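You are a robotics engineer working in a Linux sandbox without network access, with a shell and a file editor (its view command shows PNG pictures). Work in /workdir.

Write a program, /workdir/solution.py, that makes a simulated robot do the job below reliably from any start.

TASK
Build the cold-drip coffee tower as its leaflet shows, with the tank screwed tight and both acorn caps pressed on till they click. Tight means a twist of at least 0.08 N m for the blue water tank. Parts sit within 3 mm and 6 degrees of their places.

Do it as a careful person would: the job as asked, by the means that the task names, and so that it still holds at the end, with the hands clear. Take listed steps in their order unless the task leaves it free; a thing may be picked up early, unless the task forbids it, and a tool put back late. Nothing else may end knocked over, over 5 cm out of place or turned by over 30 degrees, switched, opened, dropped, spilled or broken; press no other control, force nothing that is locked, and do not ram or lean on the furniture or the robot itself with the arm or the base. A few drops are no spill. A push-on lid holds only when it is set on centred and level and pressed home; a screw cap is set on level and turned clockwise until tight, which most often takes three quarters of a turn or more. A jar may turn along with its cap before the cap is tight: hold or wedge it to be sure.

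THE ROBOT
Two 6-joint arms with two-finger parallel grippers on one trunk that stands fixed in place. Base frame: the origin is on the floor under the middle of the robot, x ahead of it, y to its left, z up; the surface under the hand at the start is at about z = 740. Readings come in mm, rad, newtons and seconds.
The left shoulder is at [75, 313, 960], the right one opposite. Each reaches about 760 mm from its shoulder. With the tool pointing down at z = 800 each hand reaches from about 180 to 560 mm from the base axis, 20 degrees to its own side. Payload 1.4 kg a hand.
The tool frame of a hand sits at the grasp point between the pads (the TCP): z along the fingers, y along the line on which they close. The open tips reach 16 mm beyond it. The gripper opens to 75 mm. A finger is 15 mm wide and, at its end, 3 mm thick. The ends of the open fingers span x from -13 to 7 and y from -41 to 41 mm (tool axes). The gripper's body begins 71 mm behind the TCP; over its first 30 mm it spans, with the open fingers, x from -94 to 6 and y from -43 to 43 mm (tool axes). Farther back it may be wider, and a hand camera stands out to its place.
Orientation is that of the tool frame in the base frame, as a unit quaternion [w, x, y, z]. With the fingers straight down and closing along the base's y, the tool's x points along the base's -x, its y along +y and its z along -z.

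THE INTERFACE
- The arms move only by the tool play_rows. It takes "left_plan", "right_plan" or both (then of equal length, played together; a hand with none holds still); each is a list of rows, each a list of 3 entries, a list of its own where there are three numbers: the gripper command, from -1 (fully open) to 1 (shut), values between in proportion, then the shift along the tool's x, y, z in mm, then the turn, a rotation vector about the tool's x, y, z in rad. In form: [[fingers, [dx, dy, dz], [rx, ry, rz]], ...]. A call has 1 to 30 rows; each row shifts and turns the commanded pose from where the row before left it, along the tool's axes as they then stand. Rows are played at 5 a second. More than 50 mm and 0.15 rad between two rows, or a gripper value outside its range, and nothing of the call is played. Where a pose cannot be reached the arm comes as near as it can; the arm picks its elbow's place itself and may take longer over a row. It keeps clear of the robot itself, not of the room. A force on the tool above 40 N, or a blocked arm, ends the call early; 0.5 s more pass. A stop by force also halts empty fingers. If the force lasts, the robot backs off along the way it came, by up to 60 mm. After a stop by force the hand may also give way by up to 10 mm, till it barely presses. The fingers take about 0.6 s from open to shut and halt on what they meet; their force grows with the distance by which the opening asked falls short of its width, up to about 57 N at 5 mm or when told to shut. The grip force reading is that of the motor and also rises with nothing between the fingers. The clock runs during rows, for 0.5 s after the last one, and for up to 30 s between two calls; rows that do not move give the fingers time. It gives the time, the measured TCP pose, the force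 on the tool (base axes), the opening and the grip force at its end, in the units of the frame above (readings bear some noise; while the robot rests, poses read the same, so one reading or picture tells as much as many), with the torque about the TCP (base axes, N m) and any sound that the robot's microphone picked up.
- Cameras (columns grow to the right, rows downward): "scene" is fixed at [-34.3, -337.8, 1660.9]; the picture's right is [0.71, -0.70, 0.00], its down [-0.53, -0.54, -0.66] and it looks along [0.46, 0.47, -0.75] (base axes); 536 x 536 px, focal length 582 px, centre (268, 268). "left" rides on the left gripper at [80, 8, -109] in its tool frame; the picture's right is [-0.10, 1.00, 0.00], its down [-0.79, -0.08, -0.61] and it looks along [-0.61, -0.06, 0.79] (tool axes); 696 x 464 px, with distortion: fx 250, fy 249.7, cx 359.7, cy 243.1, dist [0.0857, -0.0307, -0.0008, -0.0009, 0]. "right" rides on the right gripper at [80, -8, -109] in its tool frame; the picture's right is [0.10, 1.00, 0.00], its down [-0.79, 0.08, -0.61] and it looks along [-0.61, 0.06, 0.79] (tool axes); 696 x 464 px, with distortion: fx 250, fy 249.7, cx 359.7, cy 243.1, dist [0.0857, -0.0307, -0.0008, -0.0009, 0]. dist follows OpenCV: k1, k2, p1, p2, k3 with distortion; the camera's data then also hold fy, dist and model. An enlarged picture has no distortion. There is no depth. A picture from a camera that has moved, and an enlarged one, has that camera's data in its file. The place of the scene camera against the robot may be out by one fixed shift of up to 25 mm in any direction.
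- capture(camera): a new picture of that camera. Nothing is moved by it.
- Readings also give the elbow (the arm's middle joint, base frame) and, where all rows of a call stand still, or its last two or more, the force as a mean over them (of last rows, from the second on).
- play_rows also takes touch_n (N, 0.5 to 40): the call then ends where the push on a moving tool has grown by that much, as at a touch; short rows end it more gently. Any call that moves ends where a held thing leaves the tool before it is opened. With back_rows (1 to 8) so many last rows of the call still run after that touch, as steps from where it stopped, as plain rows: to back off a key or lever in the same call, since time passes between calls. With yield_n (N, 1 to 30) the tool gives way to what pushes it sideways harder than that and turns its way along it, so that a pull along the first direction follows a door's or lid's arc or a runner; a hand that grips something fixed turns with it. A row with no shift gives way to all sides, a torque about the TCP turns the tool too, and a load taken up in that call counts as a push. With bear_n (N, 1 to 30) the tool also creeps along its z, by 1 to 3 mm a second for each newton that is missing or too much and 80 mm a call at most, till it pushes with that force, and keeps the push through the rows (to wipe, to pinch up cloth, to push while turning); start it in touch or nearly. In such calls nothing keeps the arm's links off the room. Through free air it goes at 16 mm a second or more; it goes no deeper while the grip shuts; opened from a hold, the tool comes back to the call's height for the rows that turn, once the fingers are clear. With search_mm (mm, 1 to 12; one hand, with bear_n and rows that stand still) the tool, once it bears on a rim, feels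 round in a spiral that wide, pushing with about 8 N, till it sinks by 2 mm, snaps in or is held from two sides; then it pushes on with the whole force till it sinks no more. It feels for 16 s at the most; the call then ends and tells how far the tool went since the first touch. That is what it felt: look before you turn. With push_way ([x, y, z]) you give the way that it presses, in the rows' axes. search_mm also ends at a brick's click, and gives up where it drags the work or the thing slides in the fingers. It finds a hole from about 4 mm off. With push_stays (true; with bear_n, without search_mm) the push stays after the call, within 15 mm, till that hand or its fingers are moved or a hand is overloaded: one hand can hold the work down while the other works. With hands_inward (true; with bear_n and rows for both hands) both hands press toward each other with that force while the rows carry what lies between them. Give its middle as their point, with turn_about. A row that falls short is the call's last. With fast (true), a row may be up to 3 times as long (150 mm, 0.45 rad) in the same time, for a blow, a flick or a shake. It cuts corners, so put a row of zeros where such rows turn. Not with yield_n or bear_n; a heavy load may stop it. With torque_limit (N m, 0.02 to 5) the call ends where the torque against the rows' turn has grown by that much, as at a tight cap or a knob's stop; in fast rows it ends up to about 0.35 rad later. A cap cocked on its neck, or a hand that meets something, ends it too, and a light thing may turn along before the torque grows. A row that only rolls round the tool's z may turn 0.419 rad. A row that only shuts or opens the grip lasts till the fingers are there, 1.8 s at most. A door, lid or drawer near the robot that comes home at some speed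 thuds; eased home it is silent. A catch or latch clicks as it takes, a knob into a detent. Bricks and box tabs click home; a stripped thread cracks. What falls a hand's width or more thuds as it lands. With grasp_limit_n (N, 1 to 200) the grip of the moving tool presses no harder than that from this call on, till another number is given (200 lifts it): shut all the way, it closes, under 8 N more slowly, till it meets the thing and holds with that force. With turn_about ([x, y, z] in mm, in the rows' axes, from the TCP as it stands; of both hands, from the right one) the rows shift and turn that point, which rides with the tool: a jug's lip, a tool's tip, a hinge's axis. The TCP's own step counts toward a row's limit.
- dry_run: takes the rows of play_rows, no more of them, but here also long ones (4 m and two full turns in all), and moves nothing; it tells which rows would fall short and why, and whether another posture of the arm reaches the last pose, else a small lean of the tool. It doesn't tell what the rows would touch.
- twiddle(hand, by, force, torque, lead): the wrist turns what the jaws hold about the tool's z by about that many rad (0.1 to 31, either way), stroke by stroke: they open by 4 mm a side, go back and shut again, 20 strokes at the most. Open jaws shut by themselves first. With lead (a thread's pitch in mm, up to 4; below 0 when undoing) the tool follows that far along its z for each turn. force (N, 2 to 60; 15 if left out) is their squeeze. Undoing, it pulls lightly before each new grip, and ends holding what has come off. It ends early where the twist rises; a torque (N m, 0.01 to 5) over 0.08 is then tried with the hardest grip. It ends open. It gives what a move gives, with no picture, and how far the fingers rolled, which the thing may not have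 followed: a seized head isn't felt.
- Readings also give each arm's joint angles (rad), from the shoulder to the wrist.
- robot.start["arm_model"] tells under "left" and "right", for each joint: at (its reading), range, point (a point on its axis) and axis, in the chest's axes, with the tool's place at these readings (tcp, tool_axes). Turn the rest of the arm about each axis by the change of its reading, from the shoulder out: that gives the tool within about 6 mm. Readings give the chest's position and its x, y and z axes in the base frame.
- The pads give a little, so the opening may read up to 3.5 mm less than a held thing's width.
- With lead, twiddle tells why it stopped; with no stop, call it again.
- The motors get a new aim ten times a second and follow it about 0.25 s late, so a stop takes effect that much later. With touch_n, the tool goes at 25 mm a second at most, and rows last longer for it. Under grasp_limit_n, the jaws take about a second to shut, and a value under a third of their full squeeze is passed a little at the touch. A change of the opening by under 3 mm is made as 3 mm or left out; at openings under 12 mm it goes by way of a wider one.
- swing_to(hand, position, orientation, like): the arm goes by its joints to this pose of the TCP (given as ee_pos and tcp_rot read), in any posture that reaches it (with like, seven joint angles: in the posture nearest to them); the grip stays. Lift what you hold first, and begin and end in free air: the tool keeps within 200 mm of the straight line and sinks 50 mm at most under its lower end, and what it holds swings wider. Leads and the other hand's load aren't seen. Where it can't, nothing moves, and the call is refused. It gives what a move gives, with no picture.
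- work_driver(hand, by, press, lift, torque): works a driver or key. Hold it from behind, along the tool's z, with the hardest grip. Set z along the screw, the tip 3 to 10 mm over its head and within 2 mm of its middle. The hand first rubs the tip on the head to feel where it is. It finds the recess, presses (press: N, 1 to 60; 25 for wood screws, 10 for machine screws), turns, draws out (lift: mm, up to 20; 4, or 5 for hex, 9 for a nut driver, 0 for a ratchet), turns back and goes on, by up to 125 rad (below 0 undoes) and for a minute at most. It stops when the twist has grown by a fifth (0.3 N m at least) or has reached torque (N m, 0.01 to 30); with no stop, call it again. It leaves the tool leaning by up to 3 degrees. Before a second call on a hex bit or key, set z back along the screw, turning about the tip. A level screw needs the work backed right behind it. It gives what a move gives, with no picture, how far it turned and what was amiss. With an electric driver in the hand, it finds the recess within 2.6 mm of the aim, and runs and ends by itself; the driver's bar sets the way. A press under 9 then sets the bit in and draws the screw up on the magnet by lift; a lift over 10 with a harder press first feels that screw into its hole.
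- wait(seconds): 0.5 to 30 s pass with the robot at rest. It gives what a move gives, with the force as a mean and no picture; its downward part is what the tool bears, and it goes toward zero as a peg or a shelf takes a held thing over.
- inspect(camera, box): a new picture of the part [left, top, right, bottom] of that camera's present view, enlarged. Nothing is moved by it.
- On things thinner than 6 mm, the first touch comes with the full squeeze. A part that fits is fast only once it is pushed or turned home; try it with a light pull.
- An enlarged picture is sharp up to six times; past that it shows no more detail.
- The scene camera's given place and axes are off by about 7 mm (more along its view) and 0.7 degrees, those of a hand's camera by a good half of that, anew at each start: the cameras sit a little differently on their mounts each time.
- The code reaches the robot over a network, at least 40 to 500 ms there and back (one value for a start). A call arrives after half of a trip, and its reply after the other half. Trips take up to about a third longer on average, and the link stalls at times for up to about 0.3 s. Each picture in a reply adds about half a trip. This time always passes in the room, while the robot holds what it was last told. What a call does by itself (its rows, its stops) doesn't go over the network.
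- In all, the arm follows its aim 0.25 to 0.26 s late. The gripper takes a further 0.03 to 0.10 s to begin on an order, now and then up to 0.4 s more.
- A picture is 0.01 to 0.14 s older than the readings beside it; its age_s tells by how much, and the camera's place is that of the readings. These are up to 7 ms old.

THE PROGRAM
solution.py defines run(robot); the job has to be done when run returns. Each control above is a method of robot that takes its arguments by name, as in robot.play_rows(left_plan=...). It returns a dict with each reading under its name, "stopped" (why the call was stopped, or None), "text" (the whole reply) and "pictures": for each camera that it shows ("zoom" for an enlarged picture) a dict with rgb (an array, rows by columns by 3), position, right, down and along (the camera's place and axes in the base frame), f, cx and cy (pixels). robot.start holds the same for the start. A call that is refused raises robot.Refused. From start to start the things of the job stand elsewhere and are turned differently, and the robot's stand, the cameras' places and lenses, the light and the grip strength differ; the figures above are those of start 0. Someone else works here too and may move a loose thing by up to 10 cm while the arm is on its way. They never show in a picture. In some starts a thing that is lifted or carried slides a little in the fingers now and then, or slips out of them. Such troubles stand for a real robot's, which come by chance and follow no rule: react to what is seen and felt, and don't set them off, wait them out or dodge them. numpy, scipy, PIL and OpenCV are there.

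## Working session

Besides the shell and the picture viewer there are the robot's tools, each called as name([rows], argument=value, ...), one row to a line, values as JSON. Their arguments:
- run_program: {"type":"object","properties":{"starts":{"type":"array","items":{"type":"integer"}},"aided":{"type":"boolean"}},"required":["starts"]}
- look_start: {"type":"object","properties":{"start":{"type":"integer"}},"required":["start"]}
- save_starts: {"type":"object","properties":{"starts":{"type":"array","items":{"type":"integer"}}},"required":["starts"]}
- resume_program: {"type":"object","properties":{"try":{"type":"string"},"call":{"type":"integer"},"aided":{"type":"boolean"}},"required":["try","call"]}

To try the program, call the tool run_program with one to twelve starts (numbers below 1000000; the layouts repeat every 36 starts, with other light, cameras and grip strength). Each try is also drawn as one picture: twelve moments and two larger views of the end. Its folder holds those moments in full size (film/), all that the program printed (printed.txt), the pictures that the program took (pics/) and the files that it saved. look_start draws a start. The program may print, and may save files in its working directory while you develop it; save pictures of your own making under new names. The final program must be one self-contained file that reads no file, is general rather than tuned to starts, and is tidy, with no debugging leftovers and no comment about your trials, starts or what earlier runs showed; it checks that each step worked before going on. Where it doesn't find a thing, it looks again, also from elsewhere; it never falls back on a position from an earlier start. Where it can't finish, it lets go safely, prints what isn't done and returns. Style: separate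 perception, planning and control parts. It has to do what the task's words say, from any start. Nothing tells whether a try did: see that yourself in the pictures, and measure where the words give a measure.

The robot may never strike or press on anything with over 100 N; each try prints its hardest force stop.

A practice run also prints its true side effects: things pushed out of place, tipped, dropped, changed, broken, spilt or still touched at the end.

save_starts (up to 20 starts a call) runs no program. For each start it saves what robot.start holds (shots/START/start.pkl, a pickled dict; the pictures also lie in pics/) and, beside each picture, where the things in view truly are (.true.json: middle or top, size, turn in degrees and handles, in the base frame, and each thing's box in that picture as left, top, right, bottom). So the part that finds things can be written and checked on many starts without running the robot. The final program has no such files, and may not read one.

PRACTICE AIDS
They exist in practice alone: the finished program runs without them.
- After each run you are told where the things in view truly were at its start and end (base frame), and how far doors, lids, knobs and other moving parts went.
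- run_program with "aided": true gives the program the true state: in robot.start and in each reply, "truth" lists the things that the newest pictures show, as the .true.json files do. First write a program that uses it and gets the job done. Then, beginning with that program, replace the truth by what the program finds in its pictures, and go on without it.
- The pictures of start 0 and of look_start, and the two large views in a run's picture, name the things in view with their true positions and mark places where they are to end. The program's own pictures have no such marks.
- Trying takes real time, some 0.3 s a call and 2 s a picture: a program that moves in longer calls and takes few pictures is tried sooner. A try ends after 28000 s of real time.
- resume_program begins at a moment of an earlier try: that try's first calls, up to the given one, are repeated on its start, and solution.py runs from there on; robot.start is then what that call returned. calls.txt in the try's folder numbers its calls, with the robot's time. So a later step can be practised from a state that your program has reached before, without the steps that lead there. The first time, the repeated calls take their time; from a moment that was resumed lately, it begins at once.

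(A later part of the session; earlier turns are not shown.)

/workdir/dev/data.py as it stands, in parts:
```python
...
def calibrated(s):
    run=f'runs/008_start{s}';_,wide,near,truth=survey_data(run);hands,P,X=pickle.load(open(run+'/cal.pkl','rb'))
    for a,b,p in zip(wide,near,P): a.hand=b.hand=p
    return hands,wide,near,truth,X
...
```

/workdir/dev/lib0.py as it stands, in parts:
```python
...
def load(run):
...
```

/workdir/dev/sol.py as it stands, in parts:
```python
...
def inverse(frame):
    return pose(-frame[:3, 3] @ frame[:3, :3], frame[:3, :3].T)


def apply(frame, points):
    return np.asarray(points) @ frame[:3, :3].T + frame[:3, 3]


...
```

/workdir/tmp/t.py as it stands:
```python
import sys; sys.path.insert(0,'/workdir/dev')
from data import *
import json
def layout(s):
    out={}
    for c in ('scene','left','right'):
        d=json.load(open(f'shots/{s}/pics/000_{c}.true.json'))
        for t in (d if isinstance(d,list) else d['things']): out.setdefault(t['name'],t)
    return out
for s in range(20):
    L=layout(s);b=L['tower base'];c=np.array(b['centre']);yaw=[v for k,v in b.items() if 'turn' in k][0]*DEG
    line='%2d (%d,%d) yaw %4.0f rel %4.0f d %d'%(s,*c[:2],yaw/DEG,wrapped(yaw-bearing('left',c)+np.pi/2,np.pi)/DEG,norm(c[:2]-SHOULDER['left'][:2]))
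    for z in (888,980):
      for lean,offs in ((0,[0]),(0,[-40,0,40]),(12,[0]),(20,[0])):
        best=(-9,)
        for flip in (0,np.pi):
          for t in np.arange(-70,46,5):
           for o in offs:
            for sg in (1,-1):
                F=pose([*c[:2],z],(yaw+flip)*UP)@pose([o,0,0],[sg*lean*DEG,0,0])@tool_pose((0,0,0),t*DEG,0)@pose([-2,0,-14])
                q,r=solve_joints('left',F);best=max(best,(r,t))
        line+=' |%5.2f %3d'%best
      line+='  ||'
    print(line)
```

```bash
cd /workdir && sed -i "s/\[v for k,v in b.items() if 'turn' in k\]\[0\]/b['yaw']/" tmp/t.py && python3 tmp/t.py; grep -E "dither|slow|tiny|still" runs/006_start1/out.txt
```

```text
 0 (523,222) yaw  -66 rel   34 d 469 | 0.33  45 | 0.34  45 | 0.39  45 | 0.43  45  || | 0.25  45 | 0.29 -55 | 0.32  45 | 0.37  45  ||
 1 (503,230) yaw -105 rel   -6 d 448 | 0.23 -20 | 0.25 -35 | 0.32  -5 | 0.38  25  || |-0.09 -30 | 0.02 -40 | 0.24 -20 | 0.30 -10  ||
 2 (538,176) yaw -119 rel  -14 d 493 | 0.20 -45 | 0.22 -60 | 0.28  45 | 0.34  45  || | 0.00 -55 | 0.19 -70 | 0.22 -45 | 0.27 -35  ||
 3 (563,222) yaw -119 rel  -20 d 509 | 0.23 -65 | 0.26 -70 | 0.29 -40 | 0.34  45  || | 0.20 -70 | 0.24 -70 | 0.25 -60 | 0.28 -50  ||
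 4 (548,220) yaw  -74 rel   25 d 494 | 0.32 -70 | 0.32 -70 | 0.35 -60 | 0.38  45  || | 0.29 -70 | 0.29 -70 | 0.32 -70 | 0.34 -65  ||
 5 (552,235) yaw  -78 rel   20 d 496 | 0.25 -60 | 0.28 -70 | 0.31 -40 | 0.36  45  || | 0.21 -70 | 0.25 -70 | 0.26 -60 | 0.30 -45  ||
 6 (548,207) yaw  -61 rel   40 d 496 | 0.31  45 | 0.33  45 | 0.37  45 | 0.41  45  || | 0.24  45 | 0.26  45 | 0.31  45 | 0.35  45  ||
 7 (497,172) yaw -111 rel   -5 d 455 | 0.22 -15 | 0.23 -30 | 0.31  -5 | 0.37  20  || |-0.16 -25 |-0.04 -40 | 0.23 -15 | 0.29  -5  ||
 8 (494,203) yaw -108 rel   -5 d 444 | 0.24 -15 | 0.25 -35 | 0.33  -5 | 0.38  20  || |-0.09 -25 | 0.02 -40 | 0.25 -15 | 0.30 -10  ||
 9 (489,217) yaw  -82 rel   19 d 436 | 0.33 -50 | 0.35 -65 | 0.38 -35 | 0.43  45  || | 0.29 -65 | 0.32 -65 | 0.33 -55 | 0.37 -40  ||
10 (532,225) yaw  -88 rel   11 d 477 | 0.21 -35 | 0.23 -50 | 0.29  40 | 0.35  35  || |-0.08 -45 | 0.09 -55 | 0.22 -35 | 0.28 -25  ||
11 (489,236) yaw  -80 rel   18 d 433 | 0.33 -50 | 0.35 -65 | 0.38 -35 | 0.43  45  || | 0.29 -60 | 0.32 -65 | 0.33 -50 | 0.37 -40  ||
12 (554,170) yaw  -77 rel   28 d 510 | 0.25 -50 | 0.30 -70 | 0.32  45 | 0.36  45  || | 0.25 -55 | 0.27 -70 | 0.26 -50 | 0.30  45  ||
13 (515,208) yaw -127 rel  -26 d 464 | 0.35 -65 | 0.35 -65 | 0.39 -60 | 0.42  45  || | 0.32 -65 | 0.32 -65 | 0.36 -65 | 0.38 -65  ||
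14 (546,242) yaw -119 rel  -22 d 489 | 0.29 -70 | 0.29 -55 | 0.33 -45 | 0.37  45  || | 0.26 -70 | 0.27 -65 | 0.30 -70 | 0.32 -55  ||
15 (518,222) yaw  -86 rel   14 d 464 | 0.25 -40 | 0.27 -55 | 0.32  45 | 0.37  40  || | 0.07 -50 | 0.23 -65 | 0.26 -40 | 0.31 -30  ||
16 (550,194) yaw  -92 rel   10 d 501 | 0.14 -35 | 0.16 -45 | 0.25  40 | 0.31  35  || |-0.27  25 |-0.09 -60 | 0.16 -35 | 0.23 -20  ||
17 (552,209) yaw  -73 rel   27 d 500 | 0.27 -50 | 0.31 -70 | 0.33  45 | 0.38  45  || | 0.27 -55 | 0.28 -70 | 0.27 -55 | 0.31  45  ||
18 (563,202) yaw -118 rel  -17 d 512 | 0.19 -55 | 0.22 -70 | 0.27  45 | 0.32  45  || | 0.07 -65 | 0.18 -70 | 0.20 -50 | 0.25 -40  ||
19 (558,238) yaw  -72 rel   25 d 501 | 0.30 -70 | 0.30 -70 | 0.34 -55 | 0.37  45  || | 0.28 -70 | 0.28 -70 | 0.31 -70 | 0.33 -65  ||
still cmd [0. 0. 0.] err [-1.4  0.1  4.5] dq [  0. -18.  14.  -4.   2.   2.] eq [  0. -18.  14.  -4.   2.   2.] [0.69, 0.02, 0.98] 7.7
dither cmd [0. 0. 0.] err [-1.8  0.2  1.1] dq [-2. -9. 12. -3.  0.  0.] eq [-2. -9. 12. -3.  0.  0.] [-1.4, -0.5, 0.3] 83.4
dither cmd [0. 0. 0.] err [-1.7 -0.1 -1.8] dq [ 0.  1.  5.  1. -2. -2.] eq [ 0.  1.  5.  1. -2. -2.] [-2.9, -0.4, -1.0] 88.2
dither cmd [0. 0. 0.] err [-0.8 -0.4  3. ] dq [ 0. -9.  1.  4.  2.  2.] eq [ 0. -9.  1.  4.  2.  2.] [-3.4, -0.4, -0.8] 92.8
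slow3 cmd [  0.   0. -20.] err [ 1.2 -1.3  8.4] dq [  3.   3.  42. -55.   2.   2.] eq [  3. -13. -11.  15.   2.   2.] [-1.1, 0.8, 2.1] 95.5
slow10 cmd [  0.   0. -20.] err [ 0.6 -0.9  7.7] dq [  2.   1.  49. -60.   2.   2.] eq [  2. -15.  -4.  10.   2.   2.] [-0.6, -0.2, 1.4] 99.8
slow30 cmd [  0.   0. -20.] err [ 0.5 -0.3  8.4] dq [  2.   1.  45. -55.   2.   2.] eq [  2. -15.  -8.  15.   2.   2.] [-0.1, -0.5, 1.3] 108.1
tiny cmd [0. 0. 0.] err [ 0.  -1.4  4.1] dq [ 3. -6. -6.  8.  2.  2.] eq [ 3. -6. -6.  8.  2.  2.] [2.5, -0.12, 1.04] 114.4
```

```bash
cd /workdir && grep -E "^(A|C) " runs/008_start2/out.txt | awk '{print $1,$3,$5,"|",$8,$9,$10,$11,$12,$13}' | column -c 200; grep -E "^S " runs/005_start1/out.txt | head -60 | sed 's/\] \[.*//; s/\[//' | awk '{printf "%s: %d %d %d %d %d %d\n",$2,$3,$4,$5,$6,$7,$8}' | column -c 200;  grep -E "^V " runs/005_start1/out.txt | head -12; python3 - <<'E'
import sys; sys.path.insert(0,'/workdir/dev')
import lib0
L=lib0.load('runs/007_start1')
e=[e for e in L if e['name']=='play_rows'][-2]
print(e['r'].keys());print(e['r']['text'])
E
```

```text
V 1 0.06 [ -5.3 -27.  -26.6 -13.9  -9.6  -6.8] [ -3.3 -27.  -26.6 -13.9  -9.6  -6.8] [ -3.3 -27.  -26.6 -13.9  -9.6  -6.8]
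dict_keys(['stopped', 'text', 'time_s', 'left_ee_pos', 'left_tcp_rot', 'left_wrist_force', 'left_mean force', 'left_moment', 'left_width', 'left_grip_force', 'left_joint angles', 'left_elbow', 'right_ee_pos', 'right_tcp_rot', 'right_wrist_force', 'right_mean force', 'right_moment', 'right_width', 'right_grip_force', 'right_joint angles', 'right_elbow', "left joints allow a turn about the tool's z of", 'chest position', 'chest axes', 'pictures'])
time_s: 59.6
left_ee_pos: [558.1, 193.8, 752.4]
left_tcp_rot: [0.311, 0.099, 0.945, -0.033]
left_wrist_force: [-16.5, 3.1, 26.8]
left_mean force: [-16.22, 3.0, 25.96]
left_moment: [0.01, -0.01, 0.0]
left_width: 0.0
left_grip_force: 38.1
left_joint angles: [0.209, 0.822, 0.0, 1.714, -0.031, 1.571, 0.0]
left_elbow: [268.9, 255.0, 1139.9]
right_ee_pos: [398.9, -502.6, 1003.0]
right_tcp_rot: [0.162, 0.258, 0.951, -0.046]
right_wrist_force: [0.3, 0.7, 0.3]
right_mean force: [0.05, -0.19, -0.1]
right_moment: [0.0, 0.02, 0.02]
right_width: 75.1
right_grip_force: 0.1
right_joint angles: [-0.538, 0.333, 0.0, 1.339, 1.131, 1.571, -0.009]
right_elbow: [152.0, -354.9, 1209.0]
left joints allow a turn about the tool's z of: [2.094, -2.094]
chest position: [-0.8, -0.3, 959.9]
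chest axes: [[1.0, 0.0, 0.0008], [0.0, 1.0, 0.0001], [-0.0008, -0.0001, 1.0]]bash: column: command not found
bash: column: command not found
```

```bash
cd /workdir && grep -E "^(A|C) " runs/008_start2/out.txt | awk '{printf "%s %d,%d| %d %d %d %d %d %d\n",$1,$3,$5,$8,$9,$10,$11,$12,$13}' | paste - - - - ; grep -E "^S " runs/005_start1/out.txt | head -60 | sed 's/\] \[.*//; s/\[//' | awk '{printf "%s: %d %d %d %d %d %d\n",$2,$3,$4,$5,$6,$7,$8}' | paste - - - - -
```

```text
A 0,0| 10 -1 0 6 0 15	A 0,2| 8 -2 -1 8 0 13	A 0,4| 6 -1 -1 7 0 11	A 0,6| 5 -1 0 6 5 11
A 0,8| 4 -1 0 6 5 10	A 0,10| 3 -1 0 7 7 11	A 0,12| 3 0 -1 10 7 11	A 0,14| 2 -1 0 8 9 13
A 0,16| 2 -1 0 8 9 13	A 0,18| 2 -1 3 7 14 18	A 0,20| 1 -1 2 8 14 18	A 0,22| 1 -3 9 9 15 17
A 0,24| 0 -2 8 17 14 18	A 0,22| 1 -2 7 17 16 17	A 0,20| 0 -2 8 17 14 17	A 0,18| 0 -2 8 17 14 17
A 0,16| 0 -2 7 17 11 17	A 0,14| 1 -2 7 18 12 18	A 0,12| 0 -1 7 13 10 18	A 0,10| 0 -1 7 13 10 18
A 0,8| 0 0 5 12 9 12	A 0,6| 1 -1 5 12 9 12	A 0,4| 1 -1 5 12 9 12	A 0,2| 0 -1 1 11 4 7
A 0,0| 0 -2 3 0 5 5	A 0,-2| 0 -2 3 0 5 5	A 0,-4| 1 -1 2 0 0 2	A 0,-6| 1 -1 2 0 0 2
A 0,-8| 1 -1 1 0 -1 2	A 0,-10| 2 -2 3 0 -1 1	A 0,-12| -1 0 0 1 -6 -6	A 0,-14| 0 -2 -1 0 -7 -6
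C 0,0| 0 -2 0 3 0 5	C 3,0| -2 -1 0 3 -1 5	C 6,0| 0 -2 3 0 1 6	C 9,0| 0 -1 2 1 -1 5
C 12,0| 0 -1 2 1 -1 5	C 15,0| -2 4 0 4 -2 5	C 18,0| 0 5 0 4 0 5	C 21,0| -1 7 1 0 -2 6
C 24,0| -1 8 4 0 -2 6	C 27,0| -2 7 6 -4 -2 6	C 30,0| 0 21 2 2 0 6	C 33,0| 0 21 1 3 0 6
0: -1 -13 -13 -2 0 0	3: 0 -6 0 3 2 2	6: 2 -6 0 1 2 2	9: 2 -6 0 1 2 2	12: 7 4 13 13 3 4
15: 9 4 13 13 3 5	18: 14 9 21 22 14 16	21: 15 9 21 22 14 18	24: 21 11 20 24 22 21	27: 22 11 20 24 22 23
30: 26 23 37 36 22 25	33: 26 23 37 36 22 25	36: 31 27 37 38 31 35	39: 33 32 46 41 31 37	42: 40 41 60 53 38 39
45: 42 39 58 52 38 42	42: 40 39 58 52 38 40	39: 38 41 58 52 38 40	36: 36 39 56 46 38 40	33: 36 39 56 46 38 40
30: 33 39 56 46 33 40	27: 31 39 56 46 33 37	24: 26 37 32 27 26 26	21: 24 37 32 29 26 26	18: 21 32 16 18 24 25
15: 19 32 16 18 24 23	12: 10 23 7 11 14 19	9: 10 23 9 13 14 18	6: 7 23 7 6 10 9	3: 5 21 9 8 10 7
0: 3 21 9 8 10 5	-3: 2 13 0 -2 5 5	-6: 0 13 4 3 5 4	-9: -6 9 0 -2 -6 0	-12: -10 9 0 -2 -6 -2
-15: -13 -4 -18 -15 -10 -11	-18: -13 -6 -20 -15 -10 -13	-21: -15 -6 -18 -15 -10 -13	-24: -20 -16 -34 -28 -13 -14	-27: -22 -16 -34 -28 -13 -16
-30: -27 -18 -34 -28 -27 -27	-33: -31 -18 -32 -26 -27 -30	-36: -32 -25 -39 -35 -32 -30	-39: -34 -25 -39 -35 -32 -30	-42: -39 -28 -41 -42 -36 -32
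-45: -39 -28 -41 -42 -36 -34	-42: -39 -28 -41 -42 -36 -34	-39: -38 -30 -42 -36 -36 -34	-36: -38 -30 -44 -36 -36 -34	-33: -34 -30 -42 -36 -32 -32
-30: -34 -30 -44 -38 -32 -32	-27: -29 -30 -35 -26 -29 -30	-24: -25 -30 -35 -28 -29 -27	-21: -22 -28 -23 -19 -22 -18	-18: -22 -23 -13 -12 -22 -18
-15: -18 -25 -16 -15 -22 -16	-12: -15 -21 -14 -5 -18 -16	-9: -15 -21 -14 -7 -20 -16	-6: -10 -21 -16 -8 -13 -14	-3: -8 -11 0 3 -11 -6
```

```bash
cd /workdir && cat > tmp/t.py <<'E'
import sys; sys.path.insert(0,'/workdir/dev')
from data import *
hands,wide,near,truth,X=calibrated(3);D=pickle.load(open('tmp/det3.pkl','rb'))
ims=[]
for name,r,idx in (('round-hole shelf',150,[6,7,8]),('cork pad',60,[7]),('block',110,[15]),('rack',130,[16])):
    P=max(D[name],key=lambda a:a[1])[3]
    for i in idx:
        v=near[i];l=apply(inverse(v.camera),P[:3,3]+[30*('shelf' in name),0,20*(name in('rack','block'))]);u=l[:2]/l[2]*v.focal+v.centre;s=250/(r*v.focal/l[2])
        ims.append(cv2.warpAffine(v.image[...,::-1],np.c_[-np.eye(2)*s,250+s*u],(500,500),flags=cv2.INTER_CUBIC))
cv2.imwrite('tmp/m.png',np.vstack([np.hstack(ims[:3]),np.hstack(ims[3:])]))
E
python3 tmp/t.py
```

```text
(no output)
```

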